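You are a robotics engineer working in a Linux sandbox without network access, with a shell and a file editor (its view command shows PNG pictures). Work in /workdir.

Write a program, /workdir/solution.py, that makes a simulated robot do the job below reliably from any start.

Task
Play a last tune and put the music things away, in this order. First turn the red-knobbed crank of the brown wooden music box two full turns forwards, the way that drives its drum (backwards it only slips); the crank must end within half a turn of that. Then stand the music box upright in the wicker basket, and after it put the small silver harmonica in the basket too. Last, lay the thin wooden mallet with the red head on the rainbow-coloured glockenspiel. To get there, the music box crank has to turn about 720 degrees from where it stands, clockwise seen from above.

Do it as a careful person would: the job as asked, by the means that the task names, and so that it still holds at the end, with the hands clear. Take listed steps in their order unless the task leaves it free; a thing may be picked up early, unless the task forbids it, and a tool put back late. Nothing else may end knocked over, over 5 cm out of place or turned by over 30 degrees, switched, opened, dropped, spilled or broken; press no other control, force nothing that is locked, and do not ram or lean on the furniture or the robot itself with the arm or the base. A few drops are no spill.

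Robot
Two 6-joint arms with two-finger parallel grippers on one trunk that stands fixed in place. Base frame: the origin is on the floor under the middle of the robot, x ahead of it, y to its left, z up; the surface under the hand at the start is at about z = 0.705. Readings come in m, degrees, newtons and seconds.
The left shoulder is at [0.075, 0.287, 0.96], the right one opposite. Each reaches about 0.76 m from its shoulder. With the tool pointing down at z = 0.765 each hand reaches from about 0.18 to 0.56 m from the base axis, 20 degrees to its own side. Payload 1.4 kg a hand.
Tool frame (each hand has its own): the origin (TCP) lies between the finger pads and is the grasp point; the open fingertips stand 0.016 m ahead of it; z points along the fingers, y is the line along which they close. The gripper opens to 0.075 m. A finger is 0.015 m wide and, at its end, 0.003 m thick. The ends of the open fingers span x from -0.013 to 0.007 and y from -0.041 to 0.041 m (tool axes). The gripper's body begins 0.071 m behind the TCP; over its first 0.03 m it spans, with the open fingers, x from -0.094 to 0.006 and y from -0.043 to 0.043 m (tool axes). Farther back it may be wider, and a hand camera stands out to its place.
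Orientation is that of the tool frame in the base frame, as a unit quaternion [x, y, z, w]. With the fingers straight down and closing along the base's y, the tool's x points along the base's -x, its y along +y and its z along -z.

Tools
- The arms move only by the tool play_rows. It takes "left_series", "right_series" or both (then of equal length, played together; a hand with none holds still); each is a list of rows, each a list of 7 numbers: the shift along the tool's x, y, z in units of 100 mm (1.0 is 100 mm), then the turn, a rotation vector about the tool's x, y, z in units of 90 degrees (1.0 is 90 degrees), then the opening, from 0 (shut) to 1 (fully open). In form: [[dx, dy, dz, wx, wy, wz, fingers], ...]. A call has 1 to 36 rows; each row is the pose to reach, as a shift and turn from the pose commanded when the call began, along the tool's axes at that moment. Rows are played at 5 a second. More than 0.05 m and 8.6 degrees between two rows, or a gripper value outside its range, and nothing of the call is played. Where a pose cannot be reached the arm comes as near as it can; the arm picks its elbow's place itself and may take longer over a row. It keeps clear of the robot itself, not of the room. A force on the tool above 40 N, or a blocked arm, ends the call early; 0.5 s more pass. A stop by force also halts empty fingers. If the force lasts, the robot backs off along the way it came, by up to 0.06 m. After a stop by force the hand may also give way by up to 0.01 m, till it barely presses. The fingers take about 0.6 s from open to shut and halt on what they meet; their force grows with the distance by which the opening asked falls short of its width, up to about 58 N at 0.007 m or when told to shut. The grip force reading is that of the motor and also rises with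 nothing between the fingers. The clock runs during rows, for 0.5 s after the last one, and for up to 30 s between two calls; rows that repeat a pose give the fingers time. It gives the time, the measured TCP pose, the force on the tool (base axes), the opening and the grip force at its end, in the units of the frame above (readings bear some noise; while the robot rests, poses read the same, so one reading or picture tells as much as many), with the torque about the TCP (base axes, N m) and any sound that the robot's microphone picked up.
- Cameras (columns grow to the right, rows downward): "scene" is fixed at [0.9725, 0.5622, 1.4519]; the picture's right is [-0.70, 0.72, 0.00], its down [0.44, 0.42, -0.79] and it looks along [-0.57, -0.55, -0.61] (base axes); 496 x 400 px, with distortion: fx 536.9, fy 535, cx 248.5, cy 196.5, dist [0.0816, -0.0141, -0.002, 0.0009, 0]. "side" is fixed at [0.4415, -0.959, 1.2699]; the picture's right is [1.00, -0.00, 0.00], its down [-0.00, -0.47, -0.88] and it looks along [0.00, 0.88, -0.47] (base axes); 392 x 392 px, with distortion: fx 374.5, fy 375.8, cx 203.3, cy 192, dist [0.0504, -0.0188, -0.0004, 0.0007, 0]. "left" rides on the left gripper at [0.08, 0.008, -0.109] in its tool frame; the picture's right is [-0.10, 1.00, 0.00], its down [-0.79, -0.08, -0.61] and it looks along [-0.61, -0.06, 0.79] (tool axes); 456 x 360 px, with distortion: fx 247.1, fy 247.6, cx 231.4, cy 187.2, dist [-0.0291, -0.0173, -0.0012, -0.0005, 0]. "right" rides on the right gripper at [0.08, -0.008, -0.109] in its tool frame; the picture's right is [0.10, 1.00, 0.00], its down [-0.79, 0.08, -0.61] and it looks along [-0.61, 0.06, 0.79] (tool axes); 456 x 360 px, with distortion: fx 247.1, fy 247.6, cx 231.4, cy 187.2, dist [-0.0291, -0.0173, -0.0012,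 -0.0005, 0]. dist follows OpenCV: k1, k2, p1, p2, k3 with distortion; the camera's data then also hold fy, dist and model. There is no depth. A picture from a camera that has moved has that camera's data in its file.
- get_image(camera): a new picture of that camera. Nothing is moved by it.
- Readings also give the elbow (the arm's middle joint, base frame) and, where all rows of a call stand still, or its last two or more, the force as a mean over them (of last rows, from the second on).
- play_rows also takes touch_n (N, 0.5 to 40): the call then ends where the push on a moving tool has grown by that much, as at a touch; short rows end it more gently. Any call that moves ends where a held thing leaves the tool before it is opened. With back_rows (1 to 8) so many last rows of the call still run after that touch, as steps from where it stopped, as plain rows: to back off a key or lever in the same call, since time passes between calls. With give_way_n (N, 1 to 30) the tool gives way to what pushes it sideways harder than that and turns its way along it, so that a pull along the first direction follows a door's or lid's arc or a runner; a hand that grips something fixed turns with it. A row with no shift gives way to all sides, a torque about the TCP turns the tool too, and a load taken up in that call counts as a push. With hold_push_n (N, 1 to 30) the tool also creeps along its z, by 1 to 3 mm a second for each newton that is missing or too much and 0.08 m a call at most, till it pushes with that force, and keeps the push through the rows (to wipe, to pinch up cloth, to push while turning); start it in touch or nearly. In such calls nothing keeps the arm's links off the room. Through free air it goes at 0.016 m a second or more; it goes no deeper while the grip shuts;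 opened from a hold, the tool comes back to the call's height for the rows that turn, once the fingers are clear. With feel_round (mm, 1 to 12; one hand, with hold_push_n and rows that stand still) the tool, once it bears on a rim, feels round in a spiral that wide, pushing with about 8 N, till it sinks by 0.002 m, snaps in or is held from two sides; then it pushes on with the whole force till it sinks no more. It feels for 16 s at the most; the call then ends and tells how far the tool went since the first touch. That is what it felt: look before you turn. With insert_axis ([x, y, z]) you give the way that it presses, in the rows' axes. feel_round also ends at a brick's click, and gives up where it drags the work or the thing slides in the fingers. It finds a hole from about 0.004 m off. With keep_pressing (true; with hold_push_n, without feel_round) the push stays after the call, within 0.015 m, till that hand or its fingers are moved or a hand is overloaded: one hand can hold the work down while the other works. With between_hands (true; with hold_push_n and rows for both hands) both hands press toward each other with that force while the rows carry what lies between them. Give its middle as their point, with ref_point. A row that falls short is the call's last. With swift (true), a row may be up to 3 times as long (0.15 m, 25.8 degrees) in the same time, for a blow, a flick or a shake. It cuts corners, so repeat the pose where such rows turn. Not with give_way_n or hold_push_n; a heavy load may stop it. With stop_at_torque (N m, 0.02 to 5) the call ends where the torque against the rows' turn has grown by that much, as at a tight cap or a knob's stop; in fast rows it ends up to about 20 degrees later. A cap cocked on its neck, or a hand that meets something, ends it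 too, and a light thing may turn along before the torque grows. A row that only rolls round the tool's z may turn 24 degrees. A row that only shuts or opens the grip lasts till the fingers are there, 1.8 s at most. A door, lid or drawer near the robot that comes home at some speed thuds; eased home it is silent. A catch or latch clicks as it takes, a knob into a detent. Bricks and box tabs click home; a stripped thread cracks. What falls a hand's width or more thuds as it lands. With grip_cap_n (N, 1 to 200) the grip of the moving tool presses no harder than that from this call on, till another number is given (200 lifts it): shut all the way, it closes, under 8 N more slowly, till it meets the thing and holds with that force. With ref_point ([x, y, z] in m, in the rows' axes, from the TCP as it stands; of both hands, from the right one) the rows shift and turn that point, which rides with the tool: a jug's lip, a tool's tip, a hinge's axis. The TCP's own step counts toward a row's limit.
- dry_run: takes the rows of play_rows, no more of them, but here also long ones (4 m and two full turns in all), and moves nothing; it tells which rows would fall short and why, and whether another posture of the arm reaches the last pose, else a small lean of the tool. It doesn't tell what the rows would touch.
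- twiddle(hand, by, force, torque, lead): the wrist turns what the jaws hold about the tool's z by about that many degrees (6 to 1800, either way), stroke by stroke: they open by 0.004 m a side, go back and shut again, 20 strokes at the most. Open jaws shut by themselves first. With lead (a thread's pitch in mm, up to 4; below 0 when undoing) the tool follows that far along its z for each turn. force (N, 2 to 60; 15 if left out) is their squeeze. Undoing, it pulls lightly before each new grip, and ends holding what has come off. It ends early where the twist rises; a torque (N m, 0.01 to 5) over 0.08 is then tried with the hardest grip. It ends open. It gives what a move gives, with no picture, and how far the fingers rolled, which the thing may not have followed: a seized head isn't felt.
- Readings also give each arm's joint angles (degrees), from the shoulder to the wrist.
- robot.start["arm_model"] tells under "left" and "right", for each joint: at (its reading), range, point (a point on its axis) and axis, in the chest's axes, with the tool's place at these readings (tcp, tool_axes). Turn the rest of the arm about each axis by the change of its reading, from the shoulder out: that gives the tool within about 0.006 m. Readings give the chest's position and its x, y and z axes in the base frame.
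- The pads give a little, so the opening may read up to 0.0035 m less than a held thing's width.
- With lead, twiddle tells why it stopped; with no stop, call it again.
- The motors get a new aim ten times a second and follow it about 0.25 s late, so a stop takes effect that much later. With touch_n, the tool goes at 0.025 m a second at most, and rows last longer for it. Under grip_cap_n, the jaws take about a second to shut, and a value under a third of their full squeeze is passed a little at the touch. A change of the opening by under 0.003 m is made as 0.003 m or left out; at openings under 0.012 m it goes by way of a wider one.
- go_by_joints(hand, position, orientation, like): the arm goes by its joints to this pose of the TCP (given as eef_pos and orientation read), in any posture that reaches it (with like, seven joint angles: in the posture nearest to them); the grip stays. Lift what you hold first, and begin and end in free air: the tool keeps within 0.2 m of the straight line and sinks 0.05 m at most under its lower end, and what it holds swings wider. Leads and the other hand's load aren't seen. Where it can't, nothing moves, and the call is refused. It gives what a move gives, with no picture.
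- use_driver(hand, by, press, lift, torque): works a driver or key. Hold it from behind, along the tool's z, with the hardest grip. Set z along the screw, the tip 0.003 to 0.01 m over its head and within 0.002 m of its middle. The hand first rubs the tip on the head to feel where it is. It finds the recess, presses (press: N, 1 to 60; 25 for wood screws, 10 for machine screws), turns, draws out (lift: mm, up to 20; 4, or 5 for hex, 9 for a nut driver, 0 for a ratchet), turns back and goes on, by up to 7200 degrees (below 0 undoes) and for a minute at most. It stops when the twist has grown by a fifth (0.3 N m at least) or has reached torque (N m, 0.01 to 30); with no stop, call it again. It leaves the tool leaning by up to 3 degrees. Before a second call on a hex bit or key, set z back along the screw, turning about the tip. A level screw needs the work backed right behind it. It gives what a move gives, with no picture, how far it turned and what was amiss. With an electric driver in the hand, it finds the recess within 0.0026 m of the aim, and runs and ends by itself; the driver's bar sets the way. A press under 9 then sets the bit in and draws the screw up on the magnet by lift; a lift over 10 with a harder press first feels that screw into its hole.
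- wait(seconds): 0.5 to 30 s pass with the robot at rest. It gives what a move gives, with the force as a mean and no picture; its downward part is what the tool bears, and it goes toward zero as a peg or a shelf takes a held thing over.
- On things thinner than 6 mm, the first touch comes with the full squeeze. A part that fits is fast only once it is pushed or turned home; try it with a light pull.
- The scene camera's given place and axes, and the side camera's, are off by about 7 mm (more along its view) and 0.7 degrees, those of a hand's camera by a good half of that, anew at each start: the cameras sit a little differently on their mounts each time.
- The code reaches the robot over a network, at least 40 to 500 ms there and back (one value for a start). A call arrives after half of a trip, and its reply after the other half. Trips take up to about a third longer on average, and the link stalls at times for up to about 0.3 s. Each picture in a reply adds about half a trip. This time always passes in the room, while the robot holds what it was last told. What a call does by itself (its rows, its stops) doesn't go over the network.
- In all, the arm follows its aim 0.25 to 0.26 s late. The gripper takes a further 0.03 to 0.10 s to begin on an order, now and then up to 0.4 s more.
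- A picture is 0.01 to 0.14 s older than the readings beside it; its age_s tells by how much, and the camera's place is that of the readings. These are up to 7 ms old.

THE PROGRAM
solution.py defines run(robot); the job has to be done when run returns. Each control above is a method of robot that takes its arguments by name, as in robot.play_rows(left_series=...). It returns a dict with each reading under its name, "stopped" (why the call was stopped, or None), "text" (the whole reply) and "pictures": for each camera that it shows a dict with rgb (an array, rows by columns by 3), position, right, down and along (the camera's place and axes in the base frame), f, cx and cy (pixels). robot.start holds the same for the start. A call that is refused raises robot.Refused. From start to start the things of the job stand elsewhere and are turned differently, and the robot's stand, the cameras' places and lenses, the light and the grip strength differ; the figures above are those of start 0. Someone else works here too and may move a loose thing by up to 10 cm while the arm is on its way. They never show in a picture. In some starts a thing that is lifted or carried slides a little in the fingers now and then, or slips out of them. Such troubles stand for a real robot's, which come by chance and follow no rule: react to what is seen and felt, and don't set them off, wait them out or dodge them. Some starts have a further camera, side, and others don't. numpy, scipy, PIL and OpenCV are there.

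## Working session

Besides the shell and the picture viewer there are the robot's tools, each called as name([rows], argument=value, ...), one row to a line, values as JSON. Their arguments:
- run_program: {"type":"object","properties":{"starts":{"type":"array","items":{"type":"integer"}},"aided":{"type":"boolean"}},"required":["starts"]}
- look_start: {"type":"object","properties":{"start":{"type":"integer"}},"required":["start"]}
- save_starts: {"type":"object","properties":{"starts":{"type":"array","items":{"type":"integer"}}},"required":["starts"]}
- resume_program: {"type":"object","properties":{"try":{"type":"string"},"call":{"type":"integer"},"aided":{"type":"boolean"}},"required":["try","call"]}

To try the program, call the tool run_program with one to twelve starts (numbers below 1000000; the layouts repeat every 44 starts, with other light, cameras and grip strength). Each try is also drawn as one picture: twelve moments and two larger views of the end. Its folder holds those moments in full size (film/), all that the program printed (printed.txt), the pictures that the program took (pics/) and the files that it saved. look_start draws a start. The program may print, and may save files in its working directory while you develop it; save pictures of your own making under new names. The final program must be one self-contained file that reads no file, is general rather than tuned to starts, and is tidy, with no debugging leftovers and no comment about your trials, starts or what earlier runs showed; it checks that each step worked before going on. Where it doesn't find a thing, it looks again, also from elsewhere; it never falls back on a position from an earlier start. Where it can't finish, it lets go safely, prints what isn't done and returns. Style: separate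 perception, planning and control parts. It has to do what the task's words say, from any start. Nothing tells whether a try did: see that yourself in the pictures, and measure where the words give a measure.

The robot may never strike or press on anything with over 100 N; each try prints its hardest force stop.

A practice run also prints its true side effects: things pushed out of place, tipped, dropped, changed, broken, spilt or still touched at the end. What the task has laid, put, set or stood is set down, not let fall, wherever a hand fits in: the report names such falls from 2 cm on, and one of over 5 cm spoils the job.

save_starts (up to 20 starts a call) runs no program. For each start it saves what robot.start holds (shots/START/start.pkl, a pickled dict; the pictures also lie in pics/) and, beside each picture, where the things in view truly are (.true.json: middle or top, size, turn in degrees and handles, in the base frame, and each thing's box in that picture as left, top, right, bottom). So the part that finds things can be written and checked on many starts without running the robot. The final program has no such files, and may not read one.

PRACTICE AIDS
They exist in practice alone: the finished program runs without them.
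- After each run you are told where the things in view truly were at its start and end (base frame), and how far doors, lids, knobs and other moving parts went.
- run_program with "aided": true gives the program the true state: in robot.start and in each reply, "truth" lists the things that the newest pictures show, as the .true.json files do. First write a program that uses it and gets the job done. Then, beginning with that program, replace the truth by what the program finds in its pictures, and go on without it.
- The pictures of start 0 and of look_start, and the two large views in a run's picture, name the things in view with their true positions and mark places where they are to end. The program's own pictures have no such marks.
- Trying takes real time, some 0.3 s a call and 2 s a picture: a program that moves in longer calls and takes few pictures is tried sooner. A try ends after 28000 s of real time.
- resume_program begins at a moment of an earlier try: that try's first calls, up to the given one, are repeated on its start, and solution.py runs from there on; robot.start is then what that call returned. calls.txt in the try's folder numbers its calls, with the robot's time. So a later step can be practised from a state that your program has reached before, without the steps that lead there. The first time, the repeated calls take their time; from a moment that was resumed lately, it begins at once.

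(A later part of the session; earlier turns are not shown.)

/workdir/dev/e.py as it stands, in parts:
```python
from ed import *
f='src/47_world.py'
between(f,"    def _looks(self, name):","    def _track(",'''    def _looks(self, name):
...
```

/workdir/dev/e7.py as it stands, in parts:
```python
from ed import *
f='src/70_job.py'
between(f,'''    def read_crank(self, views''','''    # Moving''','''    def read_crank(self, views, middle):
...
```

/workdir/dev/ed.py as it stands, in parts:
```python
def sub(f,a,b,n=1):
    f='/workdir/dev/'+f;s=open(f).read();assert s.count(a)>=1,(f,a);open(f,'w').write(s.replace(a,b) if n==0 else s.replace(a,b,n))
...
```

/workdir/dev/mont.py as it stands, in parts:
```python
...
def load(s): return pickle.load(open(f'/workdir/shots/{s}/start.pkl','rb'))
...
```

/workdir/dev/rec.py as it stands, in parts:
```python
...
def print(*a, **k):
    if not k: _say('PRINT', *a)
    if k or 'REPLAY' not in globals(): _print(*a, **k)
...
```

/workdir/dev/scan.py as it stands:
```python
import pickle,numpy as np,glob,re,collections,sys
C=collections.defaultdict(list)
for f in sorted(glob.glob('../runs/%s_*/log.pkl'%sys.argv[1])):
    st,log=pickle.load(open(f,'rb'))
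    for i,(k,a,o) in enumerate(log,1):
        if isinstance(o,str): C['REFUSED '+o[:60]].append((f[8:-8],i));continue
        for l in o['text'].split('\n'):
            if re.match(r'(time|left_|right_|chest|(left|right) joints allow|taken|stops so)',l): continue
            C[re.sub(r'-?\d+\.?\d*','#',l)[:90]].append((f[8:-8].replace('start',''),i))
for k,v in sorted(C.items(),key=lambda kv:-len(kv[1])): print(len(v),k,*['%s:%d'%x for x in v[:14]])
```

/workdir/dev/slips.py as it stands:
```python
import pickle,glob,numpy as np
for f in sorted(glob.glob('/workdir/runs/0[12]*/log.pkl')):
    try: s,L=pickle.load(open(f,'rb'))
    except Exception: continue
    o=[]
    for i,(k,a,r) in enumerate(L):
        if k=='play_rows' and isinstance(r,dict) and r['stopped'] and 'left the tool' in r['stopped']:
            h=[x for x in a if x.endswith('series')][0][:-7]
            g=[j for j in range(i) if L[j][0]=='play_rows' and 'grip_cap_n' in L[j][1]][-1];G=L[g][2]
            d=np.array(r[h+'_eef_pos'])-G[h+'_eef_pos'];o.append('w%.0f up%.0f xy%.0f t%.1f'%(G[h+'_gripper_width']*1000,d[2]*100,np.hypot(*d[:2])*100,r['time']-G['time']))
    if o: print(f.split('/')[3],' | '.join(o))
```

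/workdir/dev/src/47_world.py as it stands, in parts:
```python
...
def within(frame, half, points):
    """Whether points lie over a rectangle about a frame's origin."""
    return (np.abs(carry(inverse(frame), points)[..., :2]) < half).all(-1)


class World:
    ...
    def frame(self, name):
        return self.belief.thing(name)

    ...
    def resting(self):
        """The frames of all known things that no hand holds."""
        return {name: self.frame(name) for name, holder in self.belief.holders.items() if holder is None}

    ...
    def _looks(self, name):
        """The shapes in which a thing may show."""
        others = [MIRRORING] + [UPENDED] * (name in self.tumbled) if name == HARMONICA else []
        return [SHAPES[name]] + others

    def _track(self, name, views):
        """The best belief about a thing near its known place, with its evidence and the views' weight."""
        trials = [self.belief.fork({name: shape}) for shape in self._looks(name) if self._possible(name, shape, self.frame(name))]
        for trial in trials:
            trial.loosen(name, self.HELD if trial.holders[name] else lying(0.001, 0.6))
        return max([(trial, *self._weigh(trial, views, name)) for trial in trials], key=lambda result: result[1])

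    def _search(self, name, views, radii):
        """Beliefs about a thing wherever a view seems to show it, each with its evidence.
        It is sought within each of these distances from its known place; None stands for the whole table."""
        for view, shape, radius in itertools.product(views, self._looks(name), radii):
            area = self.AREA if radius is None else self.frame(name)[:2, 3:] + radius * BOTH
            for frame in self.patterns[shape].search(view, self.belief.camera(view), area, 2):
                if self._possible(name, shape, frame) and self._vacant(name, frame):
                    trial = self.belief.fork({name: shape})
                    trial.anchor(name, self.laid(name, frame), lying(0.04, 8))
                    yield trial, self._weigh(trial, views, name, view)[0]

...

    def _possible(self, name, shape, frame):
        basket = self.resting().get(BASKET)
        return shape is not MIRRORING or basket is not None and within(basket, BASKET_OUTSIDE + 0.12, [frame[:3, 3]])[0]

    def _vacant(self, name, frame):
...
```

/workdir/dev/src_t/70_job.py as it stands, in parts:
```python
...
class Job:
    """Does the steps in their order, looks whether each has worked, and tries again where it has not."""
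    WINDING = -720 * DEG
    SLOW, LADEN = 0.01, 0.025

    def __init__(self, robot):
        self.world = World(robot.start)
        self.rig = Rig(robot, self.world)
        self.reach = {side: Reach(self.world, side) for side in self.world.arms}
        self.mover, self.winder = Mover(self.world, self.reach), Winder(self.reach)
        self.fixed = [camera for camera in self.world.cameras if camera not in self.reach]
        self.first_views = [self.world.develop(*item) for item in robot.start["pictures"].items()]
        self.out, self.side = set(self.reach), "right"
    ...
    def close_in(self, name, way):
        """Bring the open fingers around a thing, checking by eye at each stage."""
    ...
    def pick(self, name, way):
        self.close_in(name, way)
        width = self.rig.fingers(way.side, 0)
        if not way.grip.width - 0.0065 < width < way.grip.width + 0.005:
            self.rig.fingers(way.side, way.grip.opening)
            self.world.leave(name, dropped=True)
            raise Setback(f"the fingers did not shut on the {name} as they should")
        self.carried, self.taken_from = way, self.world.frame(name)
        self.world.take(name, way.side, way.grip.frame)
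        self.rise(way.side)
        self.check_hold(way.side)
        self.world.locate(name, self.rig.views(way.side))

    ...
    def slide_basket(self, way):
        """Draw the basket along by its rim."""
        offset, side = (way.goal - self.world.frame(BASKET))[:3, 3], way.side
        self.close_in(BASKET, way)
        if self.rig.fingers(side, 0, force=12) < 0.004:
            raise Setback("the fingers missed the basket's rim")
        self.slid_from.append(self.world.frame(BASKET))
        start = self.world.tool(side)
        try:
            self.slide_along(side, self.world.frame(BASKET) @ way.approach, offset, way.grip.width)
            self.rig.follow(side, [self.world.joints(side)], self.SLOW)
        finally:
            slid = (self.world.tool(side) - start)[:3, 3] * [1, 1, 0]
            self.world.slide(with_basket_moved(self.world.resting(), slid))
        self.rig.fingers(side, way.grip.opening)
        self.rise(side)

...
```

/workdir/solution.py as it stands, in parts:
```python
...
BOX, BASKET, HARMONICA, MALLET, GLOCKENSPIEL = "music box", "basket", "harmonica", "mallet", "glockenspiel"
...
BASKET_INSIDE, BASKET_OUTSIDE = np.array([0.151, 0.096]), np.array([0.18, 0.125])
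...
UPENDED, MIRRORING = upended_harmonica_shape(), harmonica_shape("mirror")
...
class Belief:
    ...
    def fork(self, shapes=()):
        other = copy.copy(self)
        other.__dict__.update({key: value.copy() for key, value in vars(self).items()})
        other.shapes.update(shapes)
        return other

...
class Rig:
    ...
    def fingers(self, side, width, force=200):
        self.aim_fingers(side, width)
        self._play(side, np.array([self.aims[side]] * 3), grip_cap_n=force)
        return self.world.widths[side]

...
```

```bash
cd /workdir/dev; python - <<'E'
import pickle
s,L=pickle.load(open('/workdir/runs/030_start2232/log.pkl','rb'))
for i in (76,78,79):
    k,a,r=L[i]; print(i+1,k,{x:(y if not x.endswith('series') else len(y)) for x,y in a.items()}); print(r['text'][:900]); print()
E
sed -n 107,135p ../runs/030_start2232/trace.txt | cut -c1-170; grep -n "force on the tool" -B4 -A2 ../runs/023_start1044/trace.txt | cut -c1-170; python scan.py 030
```

```text
77 play_rows {'left_series': 6}
time: 159.8
left_eef_pos: [0.4108, -0.0184, 0.7767]
left_orientation: [0.622, 0.775, -0.086, 0.072]
left_wrist_force: [0.7, 0.5, 2.6]
left_wrist_torque: [0.01, 0.04, -0.02]
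left_gripper_width: 0.0522
left_grasp_force: 0.0
left_joint angles: [41.9, 55.0, 0.0, 69.6, 46.5, 80.6, -34.9]
left_elbow: [0.236, 0.1421, 1.1111]
right_eef_pos: [0.1912, -0.557, 0.9985]
right_orientation: [0.495, 0.868, 0.003, -0.018]
right_wrist_force: [0.6, -0.7, 0.5]
right_wrist_torque: [-0.02, -0.03, 0.0]
right_gripper_width: 0.0745
right_grasp_force: 0.0
right_joint angles: [-62.1, 15.2, 0.0, 83.5, 83.3, 90.8, -2.7]
right_elbow: [0.102, -0.3789, 1.2151]
left joints allow a turn about the tool's z of: [80.0, -160.0]
chest position: [-0.0001, -0.0, 0.9599]
chest axes: [[1.0, 0.0, 0.0], [0.0, 1.0, 0.0], [0.0, 0.0, 1.0]]

79 play_rows {'left_series': 3, 'grip_cap_n': 200}
time: 161.3
left_eef_pos: [0.4122, -0.0197, 0.7785]
left_orientation: [0.623, 0.774, -0.088, 0.077]
left_wrist_force: [0.2, 0.8, 0.9]
left_mean force: [2.95, -3.34, 4.17]
left_wrist_torque: [0.06, 0.06, 0.03]
left_gripper_width: 0.0297
left_grasp_force: 54.7
left_joint angles: [41.9, 54.7, 0.0, 69.7, 46.1, 80.4, -35.0]
left_elbow: [0.2349, 0.1429, 1.1119]
right_eef_pos: [0.1914, -0.5572, 0.9984]
right_orientation: [0.495, 0.869, 0.003, -0.018]
right_wrist_force: [-0.1, 0.1, 0.1]
right_mean force: [0.54, -1.2, -0.25]
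right_wrist_torque: [0.01, -0.03, 0.0]
right_gripper_width: 0.0745
right_grasp_force: 0.0
right_joint angles: [-62.1, 15.2, 0.0, 83.5, 83.2, 90.8, -2.7]
right_elbow: [0.102, -0.3789, 1.2151]
left joints allow a turn about the tool's z of: [80.0, -160.0]
chest position: [-0.0001, -0.0, 0.9599]
chest axes: [[1.0, 0.0, 0.0], [0.0, 1.0, 0.0], [0.0, 0.0, 1.0]]
stops so far: 1, the

80 play_rows {'left_series': 3, 'grip_cap_n': 200}
time: 162.8
left_eef_pos: [0.412, -0.0192, 0.7775]
left_orientation: [0.623, 0.774, -0.088, 0.077]
left_wrist_force: [2.4, -2.5, 0.9]
left_mean force: [3.41, -3.02, -0.29]
left_wrist_torque: [0.04, 0.03, 0.02]
left_gripper_width: 0.0458
left_grasp_force: 0.0
left_joint angles: [41.9, 54.7, 0.0, 69.9, 45.9, 80.4, -35.0]
left_elbow: [0.2349, 0.1429, 1.1119]
right_eef_pos: [0.1914, -0.5572, 0.9984]
right_orientation: [0.495, 0.869, 0.003, -0.018]
right_wrist_force: [0.2, -0.8, -0.3]
right_mean force: [0.11, -0.15, 0.19]
right_wrist_torque: [0.02, -0.02, -0.02]
right_gripper_width: 0.0745
right_grasp_force: 0.0
right_joint angles: [-62.1, 15.2, 0.0, 83.5, 83.2, 90.8, -2.7]
right_elbow: [0.102, -0.3789, 1.2151]
left joints allow a turn about the tool's z of: [80.0, -160.0]
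chest position: [-0.0001, -0.0, 0.9599]
chest axes: [[1.0, 0.0, 0.0], [0.0, 1.0, 0.0], [0.0, 0.0, 1.0]]
stops so far: 1, 

 79 PRINT Trying again: the left arm was stopped in row 1 (left hand): the force on the tool passed its limit at 40 N (the readings are from after the stop); the commande
 80 fingers left ask 0.0457 got 0.0458 
 81 follow l to (0.417 -0.004 0.887 101) lean 10 el 55 off [0, 0, -1] F [3, -2, 0] w 0.0458 
 84 locate music ok (0.400 0.019 0.705 -80) sc 0.60/0.8 si 0.69/1.0 le 0.84/0.7  
 84 locate baske ok (0.596 0.257 0.704 69) sc 0.87/1.0 si 0.57/0.7 le 0.00/0.0  
 84 locate harmo ok (0.299 0.179 0.705 -74) sc 0.87/0.8 si 0.98/0.6 le 0.00/0.0  
 84 locate malle ok (0.338 -0.377 0.704 106) sc 0.00/0.0 si 0.87/0.9 le 0.00/0.0  
 84 locate glock ok (0.511 -0.316 0.707 79) sc 0.80/0.7 si 0.94/1.0 le 0.79/0.5  
 84 read_crank True -724 true None 
 84 basket_aid None 
 84 transfer music box left g[0] cost 3.4 (0.544 0.214 0.711 69) 
 85 follow l to (0.416 -0.004 0.887 101) lean 9 el 56 off [-1, 1, -3] F [6, -6, 1] w 0.0518 
 86 locate music ok (0.400 0.021 0.705 -79) le 0.77/0.7  
 87 follow l to (0.416 -0.003 0.814 101) lean 9 el 67 off [0, 1, 0] F [0, 0, 1] w 0.0518 
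 88 locate music ok (0.400 0.021 0.705 -79) le 0.72/0.8  
 89 follow l to (0.416 -0.003 0.778 101) lean 9 el 70 off [-1, 1, 0] F [0, 0, 2] w 0.0518 
 90 locate music ok (0.399 0.020 0.705 -79) le 0.63/0.7 +2  
 91 fingers left ask 0.0000 got 0.0297 
 92 follow l to (0.415 -0.001 0.945 101) lean 9 el 37 off [1, -2, 1] F [-7, 6, -7] w 0.0297 
 93 locate music ok (0.400 0.018 0.871 -79) le 0.65/0.7  
 94 follow l to (0.542 0.239 0.950 -110) lean 12 el 38 off [0, 2, 1] F [-14, 1, -9] w 0.0297 
 97 locate music ok (0.551 0.213 0.877 69) sc 0.00/0.0 si 0.49/0.4 le 0.55/0.6  
 97 locate baske ok (0.594 0.258 0.704 69) sc 0.86/0.8 si 0.71/0.8 le 0.89/0.3  
 97 locate harmo ok (0.297 0.179 0.705 -74) sc 0.87/0.8 si 0.98/0.6 le 0.00/0.0  
 97 locate malle ok (0.337 -0.377 0.704 106) sc 0.36/0.4 si 0.86/0.9 le 0.00/0.0  
 97 locate glock ok (0.510 -0.315 0.707 80) sc 0.79/0.2 si 0.94/1.0 le 0.00/0.0  
 98 follow l to (0.588 0.190 0.973 157) lean 29 el 37 off [-2, 0, 2] F [-7, 2, -6] w 0.0297 
 99 follow l to (0.591 0.190 0.825 158) lean 17 el 36 off [1, 1, 2] F [-10, 1, -4] w 0.0297 
102 locate baske ok (0.595 0.258 0.704 69) le 0.56/0.1 sc 0.87/0.7 si 0.75/0.6  
98- 70 follow l to (0.419 -0.008 0.813 101) lean 9 el 64 off [-1, 0, -1] F [0, 0, 1] w 0.0524 
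99- 71 locate music ok (0.402 0.017 0.705 -79) le 0.76/0.8  
100- 72 follow l to (0.418 -0.007 0.778 101) lean 10 el 68 off [0, 0, 0] F [2, -1, 1] w 0.0524 
101- 73 locate music ok (0.402 0.017 0.705 -79) le 0.69/0.7  
102: 74 PRINT Trying again: the left arm was stopped in row 1 (left hand): the force on the tool passed its limit at 40 N (the readings are from after the stop); the comm
103- 75 fingers left ask 0.0456 got 0.0456 
104- 76 follow l to (0.418 -0.008 0.887 101) lean 9 el 51 off [2, -1, 1] F [-3, 2, -2] w 0.0456 
3 stopped in row # (left hand): the held thing left the tool; the commanded pose is now the  030_2224:142 030_2224:169 030_2224:227
2 stopped in row # (right hand): the held thing left the tool; the commanded pose is now the 030_2224:81 030_2224:93
1 stopped in row # (left hand): the force on the tool passed its limit at # N (the readings  030_2232:79
```

```bash
cd /workdir/dev; python slips.py | tail -40; grep -nE "transfer|PRINT|fingers|read_crank|stroke|basket_aid" ../runs/030_start2224/trace.txt | cut -c1-150
```

```text
010_start11 w27 up16 xy0 t2.8
012_start0 w27 up16 xy0 t2.7
012_start10 w30 up15 xy1 t2.9
013_start8 w30 up10 xy1 t2.5
014_start14 w30 up20 xy8 t5.9
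015_start33 w30 up9 xy1 t2.6
015_start34 w27 up10 xy0 t2.3
015_start36 w27 up9 xy0 t2.4
015_start38 w27 up4 xy33 t18.1
018_start128 w28 up7 xy0 t2.1 | w28 up3 xy30 t16.2
018_start131 w30 up13 xy17 t9.7
019_start127 w28 up17 xy26 t11.9
019_start172 w30 up11 xy1 t2.4 | w30 up11 xy1 t2.7
019_start67 w27 up10 xy0 t2.2 | w27 up10 xy0 t2.3
020_start191 w30 up9 xy0 t2.2 | w30 up16 xy0 t3.2
020_start88 w30 up8 xy1 t2.2
020_start90 w28 up15 xy0 t2.8
021_start1022 w30 up10 xy1 t2.2 | w30 up10 xy1 t2.2
021_start1023 w30 up11 xy1 t2.8 | w30 up9 xy1 t2.3
022_start1017 w27 up13 xy0 t1.9
022_start1025 w30 up12 xy1 t2.8
023_start1044 w30 up9 xy1 t2.1
024_start1048 w28 up17 xy0 t2.7
025_start1108 w30 up11 xy1 t2.4
025_start1123 w30 up12 xy1 t2.4
026_start1110 w30 up10 xy1 t2.7
026_start1121 w27 up10 xy24 t18.2
026_start1136 w30 up10 xy1 t2.4
028_start2201 w30 up12 xy1 t2.2
028_start2203 w27 up17 xy0 t2.4
028_start2209 w30 up16 xy0 t3.0
028_start2211 w30 up11 xy11 t9.9 | w30 up10 xy1 t2.1
029_start2214 w27 up9 xy0 t2.3
11:  4 read_crank True -1 true None 
12:  4 stroke right -1..-185 flip 0 
16:  7 read_crank True -4 true None 
23: 13 read_crank True -177 true None 
24: 13 stroke right -177..-355 flip 3 
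27: 15 read_crank True -176 true None 
34: 21 read_crank True -330 true None 
35: 21 stroke right -330..-544 flip 0 
38: 23 read_crank True -329 true None 
45: 30 read_crank True -538 true None 
46: 30 stroke right -538..-720 flip 3 
49: 32 read_crank True -536 true None 
56: 38 read_crank True -698 true None 
57: 38 stroke right -698..-738 flip 0 
60: 40 read_crank True -698 true None 
67: 46 read_crank True -728 true None 
73: 49 read_crank True -727 true None 
74: 49 basket_aid basket left g[17] cost 0.0 (0.694 0.233 0.704 167) [8s]
85: 62 fingers left ask 0.0000 got 0.0115 
90: 67 fingers left ask 0.0560 got 0.0556 
97: 71 read_crank True -725 true None 
98: 71 basket_aid None 
99: 71 transfer music box right g[2] cost 9.2 (0.544 -0.036 0.705 19) 
108: 80 fingers right ask 0.0000 got 0.0299 
109: 81 PRINT Trying again: the right arm was stopped in row 7 (right hand): the held thing left the tool; the commanded pose is now the measured one.
110: 81 PRINT Trying again: the music box left the fingers.
111: 82 fingers right ask 0.0160 got 0.0160 
117: 85 read_crank True -733 true None 
118: 85 basket_aid None 
119: 85 transfer music box right g[2] cost 9.1 (0.544 -0.036 0.705 19) 
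126: 92 fingers right ask 0.0000 got 0.0299 
127: 93 PRINT Trying again: the right arm was stopped in row 7 (right hand): the held thing left the tool; the commanded pose is now the measured one.
128: 93 PRINT Trying again: the music box left the fingers.
129: 94 fingers right ask 0.0160 got 0.0160 
135: 97 read_crank True -753 true None 
136: 97 stroke right -753..-704 flip 0 
139: 99 read_crank True -752 true None 
146:105 read_crank True -722 true None 
152:108 read_crank True -722 true None 
153:108 basket_aid None 
154:108 transfer music box right g[2] cost 8.8 (0.544 -0.036 0.705 19) 
162:116 fingers right ask 0.0000 got 0.0297 
173:125 fingers right ask 0.0457 got 0.0457 
180:129 read_crank True -722 true None 
181:129 basket_aid None 
182:129 transfer music box left g[3] cost 5.6 (0.730 0.229 0.713 -13) 
192:141 fingers left ask 0.0000 got 0.0299 
193:142 PRINT Trying again: the left arm was stopped in row 8 (left hand): the held thing left the tool; the commanded pose is now the measured one.
194:142 PRINT Trying again: the music box left the fingers.
195:143 fingers left ask 0.0160 got 0.0160 
201:146 read_crank True -694 true None 
202:146 stroke left -694..-738 flip 0 
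205:148 read_crank True -692 true None 
212:154 read_crank True -721 true None 
218:157 read_crank True -721 true None 
219:157 basket_aid None 
220:157 transfer music box left g[3] cost 4.8 (0.727 0.233 0.713 2) 
229:168 fingers left ask 0.0000 got 0.0297 
230:169 PRINT Trying again: the left arm was stopped in row 10 (left hand): the held thing left the tool; the commanded pose is now the measured one.
231:169 PRINT Trying again: the music box left the fingers.
232:170 fingers left ask 0.0160 got 0.0160 
238:173 read_crank True -665 true None 
239:173 stroke left -665..-738 flip 0 
242:175 read_crank True -663 true None 
249:181 read_crank True -717 true None 
255:184 read_crank True -717 true None 
256:184 basket_aid None 
257:184 transfer music box left g[3] cost 4.9 (0.722 0.219 0.714 -12) 
266:195 fingers left ask 0.0000 got 0.0297 
279:208 fingers left ask 0.0457 got 0.0457 
293:219 basket_aid None 
294:219 transfer harmonica left g[2] cost 3.3 (0.615 0.292 0.715 -102) 
301:226 fingers left ask 0.0000 got 0.0274 
302:227 PRINT Trying again: the left arm was stopped in row 5 (left hand): the held thing left the tool; the commanded pose is now the measured one.
303:227 PRINT Trying again: the harmonica left the fingers.
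304:228 fingers left ask 0.0160 got 0.0160 
311:232 basket_aid None 
312:232 transfer harmonica left g[2] cost 3.0 (0.614 0.292 0.715 -102) 
319:239 fingers left ask 0.0000 got 0.0274 
332:252 fingers left ask 0.0434 got 0.0434 
352:270 fingers left ask 0.0000 got 0.0112 
355:273 fingers left ask 0.0560 got 0.0563 
367:280 transfer mallet right g[1] cost 0.5 (0.655 -0.313 0.730 -89) 
377:290 fingers right ask 0.0000 got 0.0067 
390:303 fingers right ask 0.0227 got 0.0227 
```

```bash
cd /workdir/dev; python - <<'E'
import pickle,glob
for f in sorted(glob.glob('/workdir/runs/030_*/log.pkl')):
    s,L=pickle.load(open(f,'rb'));o=[]
    for i,(k,a,r) in enumerate(L):
        if k=='play_rows' and 'grip_cap_n' in a and isinstance(r,dict):
            h=[x for x in a if x.endswith('series')][0][:-7]
            if a[h+'_series'][0][6]==0: o.append('%s w%.0f F%.0f'%(h[0],r[h+'_gripper_width']*1000,r[h+'_grasp_force']))
    print(f.split('/')[3],' | '.join(o))
s,L=pickle.load(open('/workdir/runs/030_start2224/log.pkl','rb'))
for i in (80,92,141,168,226):
    print(i+1,[l for l in L[i][2]['text'].split('\n') if any(w in l for w in('sound','heard','thud','grasp_force','gripper_width'))])
E
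```

```text
030_start2224 l w12 F8 | r w30 F57 | r w30 F57 | r w30 F57 | l w30 F58 | l w30 F57 | l w30 F57 | l w27 F57 | l w27 F57 | l w11 F22 | r w7 F57
030_start2225 r w30 F52 | l w28 F52 | r w6 F52
030_start2226 l w30 F58 | l w30 F58 | l w27 F58 | r w7 F58
030_start2227 r w30 F52 | l w30 F52 | l w28 F52 | r w7 F52
030_start2228 l w30 F58 | l w27 F58 | r w7 F58
030_start2229 l w30 F59 | l w29 F59 | r w7 F59
030_start2230 l w30 F50 | r w27 F50 | l w27 F50 | r w7 F50
030_start2231 l w10 F15 | l w30 F50 | l w27 F50 | r w7 F50
030_start2232 l w10 F19 | l w30 F55 | l w30 F55 | l w27 F55 | l w11 F25 | r w7 F55
030_start2233 l w31 F56 | l w11 F17 | l w27 F54 | r w7 F56
81 ['left_gripper_width: 0.0747', 'left_grasp_force: 0.1', 'right_gripper_width: 0.0', 'right_grasp_force: 44.1']
93 ['left_gripper_width: 0.0747', 'left_grasp_force: 0.0', 'right_gripper_width: 0.0', 'right_grasp_force: 28.2']
142 ['left_gripper_width: 0.0', 'left_grasp_force: 44.7', 'right_gripper_width: 0.0747', 'right_grasp_force: 0.0']
169 ['left_gripper_width: 0.0', 'left_grasp_force: 44.1', 'right_gripper_width: 0.0747', 'right_grasp_force: 0.1']
227 ['left_gripper_width: 0.0', 'left_grasp_force: 43.2', 'right_gripper_width: 0.0747', 'right_grasp_force: 0.0']
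```

View /workdir/runs/030_start2224/film.png

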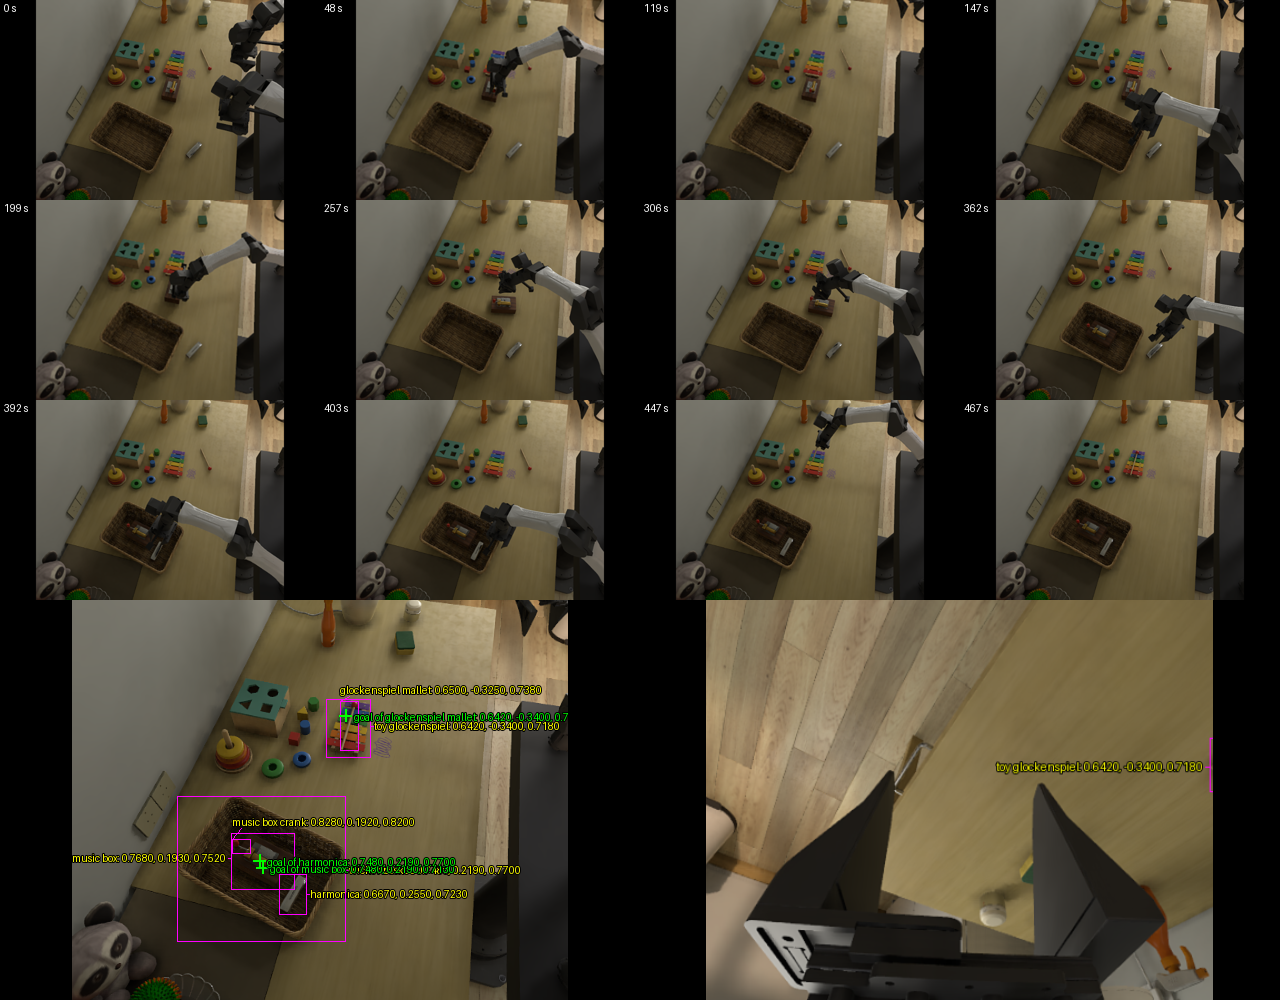

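```bash
cd /workdir/dev; cp -r src src_bak9; python - <<'E'
from ed import *
sub('src/70_job.py','''        self.close_in(name, way)
        width = self.rig.fingers(way.side, 0)
''','''        self.close_in(name, way)
        self.rig.fingers(way.side, 0, self.GENTLE)
        width = self.rig.fingers(way.side, 0)
''')
sub('src/70_job.py','''    SLOW, LADEN = 0.01, 0.025
''','''    SLOW, LADEN = 0.01, 0.025  # strides, in metres a row
    GENTLE = 12  # a squeeze, in newtons
''')
sub('src/70_job.py','self.rig.fingers(side, 0, force=12)','self.rig.fingers(side, 0, self.GENTLE)')
sub('src/47_world.py','''        trials = [self.belief.fork({name: shape}) for shape in self._looks(name) if self._possible(name, shape, self.frame(name))]
''','''        trials = [self.belief.fork({name: shape}) for shape in self._looks(name)
                  if self._possible(shape, self.frame(name))]
''')
sub('src/47_world.py','if self._possible(name, shape, frame) and','if self._possible(shape, frame) and')
sub('src/47_world.py','''    def _possible(self, name, shape, frame):
        basket = self.resting().get(BASKET)
        return shape is not MIRRORING or basket is not None and within(basket, BASKET_OUTSIDE + 0.12, [frame[:3, 3]])[0]
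''','''    def _possible(self, shape, frame):
        """The harmonica can mirror the wicker only in or near the basket."""
        if shape is not MIRRORING:
            return True
        return BASKET in self.resting() and within(self.frame(BASKET), BASKET_OUTSIDE + 0.12, [frame[:3, 3]])[0]
''')
E
sed -i 's/^_hook(Rig, .fingers., lambda s, o, side, w, \*\*k:/_hook(Rig, "fingers", lambda s, o, side, w, *a, **k:/' rec.py; grep -n '"fingers"' rec.py
bash build.sh final; awk 'length>120{print FILENAME": "FNR}' ../solution.py; python -m pyflakes ../solution.py 2>&1 | head; python -m pycodestyle --max-line-length=120 ../solution.py 2>&1 | head; sed -n 1,22p ../solution.py; cat core.py; bash par.sh fake.py 0 5; bash build.sh
```

```text
41:_hook(Rig, "fingers", lambda s, o, side, w, *a, **k: '%s ask %.4f got %.4f' % (side, w, o))
2074 ../solution.py
python3.13: No module named pyflakes
python3.13: No module named pycodestyle
"""Wind the music box, put it and the harmonica in the basket, and lay the mallet on the glockenspiel."""

import collections
import copy
import functools
import itertools
from dataclasses import dataclass

import cv2
import numpy as np
from scipy import ndimage
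from scipy.spatial.transform import Rotation


# ======================================================================================
# Geometry. Frames are 4 x 4 matrices; lengths are in metres and angles in radians.
# All helpers also take stacks of frames.
# ======================================================================================

X, Y, Z = np.eye(3)
DEG = np.pi / 180

import glob
def src(*only):
    return '\n\n'.join(open(f).read() for f in sorted(glob.glob('/workdir/dev/src/*.py')) if not only or f.split('/')[-1][:2] in only)
def use(g,*only):
    for f in sorted(glob.glob('/workdir/dev/src/*.py')):
        if not only or f.split('/')[-1][:2] in only: exec(compile(open(f).read(),f,'exec'),g)
0 r-126 r-293 r-484 r-657 r-720 bask l45:0.0 musi l0:1.9 harm l2:5.4 mall r1:0.0 calls 99 rows 971 26s
5 r-60 r-228 r-419 r-586 r-720 bask l62:0.0 musi l1:2.3 harm l4:1.3 bask l62:0.1 mall r0:0.0 calls 112 rows 1064 18s
2131 ../solution.py
```

run_program(starts=[2232,2234,2235,2236,2237,2238])

```text
start 2232: the program ran to its end; ended at 329 s after 187 calls; force stops 0; side effects: none; picture: runs/031_start2232/film.png
truly, at the start (base frame, m): music box crank middle [0.424, -0.041, 0.812], turned to -0.0 degrees (shut 0.0, open 360.0); music box middle [0.402, 0.014, 0.744], turned -79.0 degrees; basket top [0.669, 0.223, 0.713], turned 68.0 degrees; harmonica middle [0.301, 0.171, 0.715], turned -74.0 degrees; wicker basket middle [0.669, 0.223, 0.77], turned 68.0 degrees; glockenspiel mallet middle [0.34, -0.381, 0.713], turned 107.0 degrees; toy glockenspiel middle [0.511, -0.321, 0.718], turned 79.0 degrees; music box drum middle [0.411, 0.023, 0.769], turned to 0.0 degrees (shut 0.0, open 360.0)
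truly, at the end (base frame, m): music box crank middle [0.637, 0.295, 0.82], turned to 706.7 degrees (shut 0.0, open 360.0); music box middle [0.697, 0.293, 0.752], turned 161.0 degrees; basket top [0.675, 0.227, 0.713], turned 70.0 degrees; harmonica middle [0.687, 0.171, 0.723], turned -109.0 degrees; wicker basket middle [0.675, 0.227, 0.77], turned 70.0 degrees; glockenspiel mallet middle [0.504, -0.34, 0.738], turned 79.0 degrees; toy glockenspiel middle [0.513, -0.321, 0.718], turned 78.0 degrees
truly, parts that move: music box crank turns from 0 (shut) to 360 (open) degrees: -0 at the start, -0 to 706.7 on the way, 706.7 at the end; music box drum turns from 0 (shut) to 360 (open) degrees: 0 at the start, 0 to 39.3 on the way, 39.3 at the end; left birch drawer slides from 0 (shut) to 304 (open) mm: 0 at the start, 0 to 0 on the way, 0 at the end; middle birch drawer slides from 0 (shut) to 304 (open) mm: 0 at the start, 0 to 0 on the way, 0 at the end; top grey drawer slides from 0 (shut) to 296 (open) mm: 0 at the start, 0 to 0 on the way, 0 at the end; shape sorter lid turns from 0 (shut) to 115 (open) degrees: -0 at the start, -0 to -0 on the way, -0 at the end

start 2234: the program ran to its end; ended at 313 s after 182 calls; force stops 0; side effects: none; picture: runs/031_start2234/film.png
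truly, at the start (base frame, m): music box crank middle [0.432, -0.028, 0.812], turned to -0.0 degrees (shut 0.0, open 360.0); music box middle [0.482, 0.005, 0.744], turned -158.0 degrees; basket top [0.667, 0.305, 0.713], turned 73.0 degrees; harmonica middle [0.355, 0.292, 0.715], turned -105.0 degrees; wicker basket middle [0.667, 0.305, 0.77], turned 73.0 degrees; glockenspiel mallet middle [0.454, -0.327, 0.713], turned -59.0 degrees; toy glockenspiel middle [0.599, -0.24, 0.718], turned -90.0 degrees; music box drum middle [0.493, -0.003, 0.769], turned to 0.0 degrees (shut 0.0, open 360.0)
truly, at the end (base frame, m): music box crank middle [0.628, 0.198, 0.82], turned to 698.8 degrees (shut 0.0, open 360.0); music box middle [0.624, 0.258, 0.752], turned -107.0 degrees; basket top [0.674, 0.304, 0.713], turned 73.0 degrees; harmonica middle [0.655, 0.388, 0.723], turned 70.0 degrees; wicker basket middle [0.674, 0.304, 0.77], turned 73.0 degrees; glockenspiel mallet middle [0.597, -0.223, 0.738], turned -89.0 degrees; toy glockenspiel middle [0.599, -0.24, 0.718], turned -90.0 degrees
truly, parts that move: music box crank turns from 0 (shut) to 360 (open) degrees: -0 at the start, -0 to 723 on the way, 698.8 at the end; music box drum turns from 0 (shut) to 360 (open) degrees: 0 at the start, 0 to 40.2 on the way, 40.2 at the end; left birch drawer slides from 0 (shut) to 304 (open) mm: 0 at the start, 0 to 0 on the way, 0 at the end; middle birch drawer slides from 0 (shut) to 304 (open) mm: 0 at the start, 0 to 0 on the way, 0 at the end; top grey drawer slides from 0 (shut) to 296 (open) mm: 0 at the start, 0 to 0 on the way, 0 at the end; shape sorter lid turns from 0 (shut) to 115 (open) degrees: -0 at the start, -0 to -0 on the way, -0 at the end
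Trying again: the harmonica is not where it was.

start 2235: the program ran to its end; ended at 282 s after 153 calls; force stops 1, the hardest at 40 N; side effects: none; picture: runs/031_start2235/film.png
truly, at the start (base frame, m): music box crank middle [0.303, -0.014, 0.812], turned to -0.0 degrees (shut 0.0, open 360.0); music box middle [0.359, -0.035, 0.744], turned 148.0 degrees; basket top [0.639, 0.305, 0.713], turned 126.0 degrees; harmonica middle [0.305, 0.202, 0.715], turned 72.0 degrees; wicker basket middle [0.639, 0.305, 0.77], turned 126.0 degrees; glockenspiel mallet middle [0.367, -0.283, 0.713], turned 117.0 degrees; toy glockenspiel middle [0.524, -0.254, 0.718], turned 94.0 degrees; music box drum middle [0.359, -0.048, 0.769], turned to 0.0 degrees (shut 0.0, open 360.0)
truly, at the end (base frame, m): music box crank middle [0.563, 0.404, 0.82], turned to 713.7 degrees (shut 0.0, open 360.0); music box middle [0.609, 0.366, 0.752], turned 127.0 degrees; basket top [0.639, 0.305, 0.713], turned 126.0 degrees; harmonica middle [0.656, 0.229, 0.723], turned 143.0 degrees; wicker basket middle [0.639, 0.305, 0.77], turned 126.0 degrees; glockenspiel mallet middle [0.526, -0.273, 0.738], turned 95.0 degrees; toy glockenspiel middle [0.524, -0.254, 0.718], turned 94.0 degrees
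truly, parts that move: music box crank turns from 0 (shut) to 360 (open) degrees: -0 at the start, -0 to 713.7 on the way, 713.7 at the end; music box drum turns from 0 (shut) to 360 (open) degrees: 0 at the start, 0 to 39.6 on the way, 39.6 at the end; left birch drawer slides from 0 (shut) to 304 (open) mm: 0 at the start, 0 to 0 on the way, 0 at the end; middle birch drawer slides from 0 (shut) to 304 (open) mm: 0 at the start, 0 to 0 on the way, 0 at the end; shape sorter lid turns from 0 (shut) to 115 (open) degrees: -0 at the start, -0 to -0 on the way, -0 at the end
Trying again: the left arm was stopped in row 6 (left hand): the held thing left the tool; the commanded pose is now the measured one.
Trying again: the harmonica left the fingers.
Trying again: the right arm was stopped in row 5 (right hand): the force on the tool passed its limit at 40 N (the readings are from after the stop); the commanded pose is now the measured one.

start 2236: the program ran to its end; ended at 251 s after 153 calls; force stops 0; side effects: none; picture: runs/031_start2236/film.png
truly, at the start (base frame, m): music box crank middle [0.437, -0.301, 0.812], turned to -0.0 degrees (shut 0.0, open 360.0); music box middle [0.489, -0.272, 0.744], turned -162.0 degrees; basket top [0.566, 0.197, 0.713], turned 177.0 degrees; harmonica middle [0.393, -0.116, 0.715], turned 19.0 degrees; wicker basket middle [0.566, 0.197, 0.77], turned 177.0 degrees; glockenspiel mallet middle [0.319, -0.415, 0.713], turned 118.0 degrees; toy glockenspiel middle [0.473, -0.47, 0.718], turned -82.0 degrees; music box drum middle [0.499, -0.28, 0.769], turned to 0.0 degrees (shut 0.0, open 360.0)
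truly, at the end (base frame, m): music box crank middle [0.471, 0.267, 0.82], turned to 719.2 degrees (shut 0.0, open 360.0); music box middle [0.48, 0.208, 0.752], turned 87.0 degrees; basket top [0.566, 0.197, 0.713], turned 177.0 degrees; harmonica middle [0.593, 0.185, 0.723], turned -151.0 degrees; wicker basket middle [0.566, 0.197, 0.77], turned 177.0 degrees; glockenspiel mallet middle [0.478, -0.489, 0.738], turned 100.0 degrees; toy glockenspiel middle [0.473, -0.47, 0.718], turned -82.0 degrees
truly, parts that move: music box crank turns from 0 (shut) to 360 (open) degrees: -0 at the start, -0 to 721.9 on the way, 719.2 at the end; music box drum turns from 0 (shut) to 360 (open) degrees: 0 at the start, 0 to 40.1 on the way, 40.1 at the end; middle birch drawer slides from 0 (shut) to 304 (open) mm: 0 at the start, 0 to 0 on the way, 0 at the end; shape sorter lid turns from 0 (shut) to 115 (open) degrees: -0 at the start, -0 to -0 on the way, -0 at the end; left birch drawer slides from 0 (shut) to 304 (open) mm: 0 at the start, 0 to 0 on the way, 0 at the end

start 2237: the program ran to its end; ended at 265 s after 134 calls; force stops 0; side effects: none; picture: runs/031_start2237/film.png
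truly, at the start (base frame, m): music box crank middle [0.494, 0.17, 0.812], turned to -0.0 degrees (shut 0.0, open 360.0); music box middle [0.445, 0.204, 0.744], turned -46.0 degrees; basket top [0.55, 0.48, 0.713], turned 0.0 degrees; harmonica middle [0.303, 0.351, 0.715], turned 83.0 degrees; wicker basket middle [0.55, 0.48, 0.77], turned 0.0 degrees; glockenspiel mallet middle [0.334, -0.141, 0.713], turned 78.0 degrees; toy glockenspiel middle [0.501, -0.131, 0.718], turned 118.0 degrees; middle birch drawer middle [0.431, -0.278, 0.591], slid to 0.0 (shut 0.0, open 0.304); music box drum middle [0.448, 0.217, 0.769], turned to 0.0 degrees (shut 0.0, open 360.0); green hexagon block middle [0.658, -0.119, 0.724], turned -39.0 degrees; yellow triangle block middle [0.685, -0.063, 0.724], turned -56.0 degrees; blue cylinder block middle [0.658, -0.013, 0.724], turned -73.0 degrees
truly, at the end (base frame, m): music box crank middle [0.461, 0.536, 0.82], turned to 721.1 degrees (shut 0.0, open 360.0); music box middle [0.471, 0.477, 0.752], turned 90.0 degrees; basket top [0.55, 0.48, 0.713], turned 0.0 degrees; harmonica middle [0.636, 0.451, 0.723], turned -45.0 degrees; wicker basket middle [0.55, 0.48, 0.77], turned 0.0 degrees; glockenspiel mallet middle [0.511, -0.15, 0.738], turned 119.0 degrees; toy glockenspiel middle [0.501, -0.131, 0.718], turned 118.0 degrees; music box drum middle [0.46, 0.47, 0.777], turned to 40.3 degrees (shut 0.0, open 360.0)
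truly, parts that move: music box crank turns from 0 (shut) to 360 (open) degrees: -0 at the start, -7.9 to 722.4 on the way, 721.1 at the end; middle birch drawer slides from 0 (shut) to 304 (open) mm: 0 at the start, 0 to 0 on the way, 0 at the end; music box drum turns from 0 (shut) to 360 (open) degrees: 0 at the start, 0 to 40.3 on the way, 40.3 at the end; left birch drawer slides from 0 (shut) to 304 (open) mm: 0 at the start, 0 to 0 on the way, 0 at the end; shape sorter lid turns from 0 (shut) to 115 (open) degrees: -0 at the start, -0 to -0 on the way, -0 at the end

start 2238: the program ran to its end; ended at 283 s after 170 calls; force stops 0; side effects: none; picture: runs/031_start2238/film.png
truly, at the start (base frame, m): music box crank middle [0.411, -0.014, 0.812], turned to -0.0 degrees (shut 0.0, open 360.0); music box middle [0.466, -0.037, 0.744], turned 147.0 degrees; basket top [0.693, 0.257, 0.713], turned -104.0 degrees; harmonica middle [0.335, 0.083, 0.715], turned -106.0 degrees; wicker basket middle [0.693, 0.257, 0.77], turned -104.0 degrees; glockenspiel mallet middle [0.413, -0.432, 0.713], turned 9.0 degrees; toy glockenspiel middle [0.606, -0.34, 0.718], turned -90.0 degrees; music box drum middle [0.466, -0.05, 0.769], turned to 0.0 degrees (shut 0.0, open 360.0)
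truly, at the end (base frame, m): music box crank middle [0.639, 0.341, 0.82], turned to 717.2 degrees (shut 0.0, open 360.0); music box middle [0.698, 0.34, 0.752], turned 168.0 degrees; basket top [0.689, 0.264, 0.713], turned -102.0 degrees; harmonica middle [0.706, 0.217, 0.723], turned -102.0 degrees; wicker basket middle [0.689, 0.264, 0.77], turned -102.0 degrees; glockenspiel mallet middle [0.608, -0.359, 0.738], turned 90.0 degrees; toy glockenspiel middle [0.606, -0.34, 0.718], turned -90.0 degrees
truly, parts that move: music box crank turns from 0 (shut) to 360 (open) degrees: -0 at the start, -0 to 717.4 on the way, 717.2 at the end; music box drum turns from 0 (shut) to 360 (open) degrees: 0 at the start, 0 to 39.9 on the way, 39.9 at the end; left birch drawer slides from 0 (shut) to 304 (open) mm: 0 at the start, 0 to 0 on the way, 0 at the end; middle birch drawer slides from 0 (shut) to 304 (open) mm: 0 at the start, 0 to 0 on the way, 0 at the end; top grey drawer slides from 0 (shut) to 296 (open) mm: 0 at the start, 0 to 0 on the way, 0 at the end; shape sorter lid turns from 0 (shut) to 115 (open) degrees: -0 at the start, -0 to -0 on the way, -0 at the end
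```

```bash
cd /workdir/dev; grep -n "force on the tool" -B9 -A22 ../runs/031_start2235/trace.txt | cut -c1-150; python - <<'E'
import pickle,glob
for f in sorted(glob.glob('/workdir/runs/031_*/log.pkl')):
    s,L=pickle.load(open(f,'rb'));o=[]
    for i,(k,a,r) in enumerate(L):
        if k=='play_rows' and 'grip_cap_n' in a and isinstance(r,dict):
            h=[x for x in a if x.endswith('series')][0][:-7]
            if a[h+'_series'][0][6]==0: o.append('%s%.0f/%.0f'%(h[0],r[h+'_gripper_width']*1000,r[h+'_grasp_force']))
        if isinstance(r,dict) and 'passed its limit' in (r['stopped'] or ''): print(i+1,[l for l in r['text'].split('\n') if not l.startswith(('left_','chest'))])
    print(f.split('/')[3],' '.join(o))
E
```

```text
151-115 locate harmo ok (0.657 0.228 0.713 -37) sc 0.68/0.6 si 0.00/0.0 le 0.00/0.0 +6  
152-115 locate malle ok (0.366 -0.286 0.704 117) sc 0.56/0.7 si 0.87/0.8 le 0.00/0.0  
153-115 locate glock ok (0.525 -0.256 0.707 94) sc 0.92/1.0 si 0.97/1.0 le 0.00/0.0  
154-115 transfer mallet right g[0] cost 0.0 (0.526 -0.274 0.729 94) 
155-116 follow l to (0.200 0.560 1.000 -120) lean 0 el 83 off [0, 0, 1] F [4, 4, 2] w 0.0751 
156-117 follow r to (0.351 -0.254 0.887 -63) lean 1 el 120 off [2, -2, 2] F [5, 2, 0] w 0.0400 
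157-118 locate malle ok (0.366 -0.286 0.704 117) ri 0.94/0.7  
158-119 follow r to (0.349 -0.255 0.755 -63) lean 1 el 134 off [-4, -2, -1] F [0, -1, 2] w 0.0400 
159-120 locate malle ok (0.365 -0.286 0.705 117) ri 0.75/0.7  
160:121 PRINT Trying again: the right arm was stopped in row 5 (right hand): the force on the tool passed its limit at 40 N (the readings are from aft
161-122 follow r to (0.346 -0.256 0.887 -63) lean 1 el 122 off [-2, -2, 0] F [0, 0, -2] w 0.0400 
162-125 locate music ok (0.608 0.368 0.713 127) sc 0.59/1.0 si 0.00/0.0 ri 0.00/0.0 +18  
163-125 locate baske ok (0.639 0.307 0.707 126) sc 0.89/1.0 si 0.61/0.9 ri 0.00/0.0  
164-125 locate harmo ok (0.656 0.228 0.713 -37) sc 0.81/0.8 si 0.00/0.0 ri 0.00/0.0 +6  
165-125 locate malle ok (0.365 -0.286 0.705 117) sc 0.50/0.7 si 0.89/0.8 ri 0.93/0.7  
166-125 locate glock ok (0.523 -0.256 0.707 94) sc 0.92/1.0 si 0.97/1.0 ri 0.99/0.2  
167-125 transfer mallet right g[1] cost 0.0 (0.525 -0.274 0.729 94) 
168-126 follow r to (0.348 -0.255 0.887 117) lean 1 el 116 off [-5, -1, -2] F [-4, 1, 0] w 0.0400 
169-127 locate malle ok (0.363 -0.287 0.705 117) ri 0.99/1.0  
170-128 follow r to (0.347 -0.256 0.756 117) lean 0 el 128 off [-4, -2, -3] F [0, 0, 2] w 0.0400 
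171-129 locate malle ok (0.362 -0.287 0.706 117) ri 0.91/0.9  
172-130 follow r to (0.346 -0.256 0.722 117) lean 0 el 128 off [-3, 0, -1] F [0, 0, 4] w 0.0400 
173-131 locate malle ok (0.362 -0.286 0.706 117) ri 0.92/0.8  
174-132 follow r to (0.346 -0.255 0.723 117) lean 0 el 129 off [-3, 0, -1] F [3, -1, -2] w 0.0400 
175-133 follow r to (0.346 -0.255 0.723 117) lean 0 el 128 off [1, 0, 1] F [-1, 1, -3] w 0.0400 
176-134 fingers right ask 0.0000 got 0.0073 
177-135 fingers right ask 0.0000 got 0.0065 
178-136 follow r to (0.349 -0.255 0.889 117) lean 1 el 115 off [-1, -2, 0] F [0, -1, -2] w 0.0065 
179-137 locate malle ok (0.363 -0.288 0.871 116) ri 0.90/0.5  
180-138 follow r to (0.522 -0.239 0.889 95) lean 1 el 61 off [-1, -2, -1] F [-6, -2, -2] w 0.0065 
181-141 locate music ok (0.607 0.368 0.713 127) sc 0.58/1.0 si 0.00/0.0 ri 0.00/0.0 +12  
182-141 locate baske ok (0.638 0.307 0.707 126) sc 0.88/1.0 si 0.62/0.4 ri 0.00/0.0  
031_start2232 l12/9 l32/15 l30/55 l30/10 l30/54 l28/16 l27/53 l11/25 r7/42 r7/41
031_start2234 l10/18 l32/16 l30/56 l30/14 l29/56 l11/21 r7/9 r7/9
121 ['time: 233.8', 'right_eef_pos: [0.3501, -0.2477, 0.7245]', 'right_orientation: [0.865, -0.501, 0.016, -0.005]', 'right_wrist_force: [0.7, 0.1, 0.4]', 'right_wrist_torque: [0.05, -0.03, 0.05]', 'right_gripper_width: 0.04', 'right_grasp_force: 0.1', 'right_joint angles: [19.2, 31.1, 0.0, 134.3, 12.9, 91.0, -100.7]', 'right_elbow: [0.2081, -0.2479, 1.1862]', "right joints allow a turn about the tool's z of: [230.0, -10.0]", 'stops so far: 1, the hardest at 40 N', 'stopped in row 5 (right hand): the force on the tool passed its limit at 40 N (the readings are from after the stop); the commanded pose is now the measured one']
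031_start2235 l30/12 l30/58 l28/12 l27/57 l28/16 l27/57 r7/15 r6/60
031_start2236 r30/12 r30/53 l30/10 l30/53 l28/16 l28/52 r7/26 r7/25
031_start2237 l32/15 l30/53 l28/15 l27/51 l7/9 l7/9
031_start2238 l9/17 l30/10 l30/53 l28/15 l27/53 l11/20 r7/37 r7/38
```

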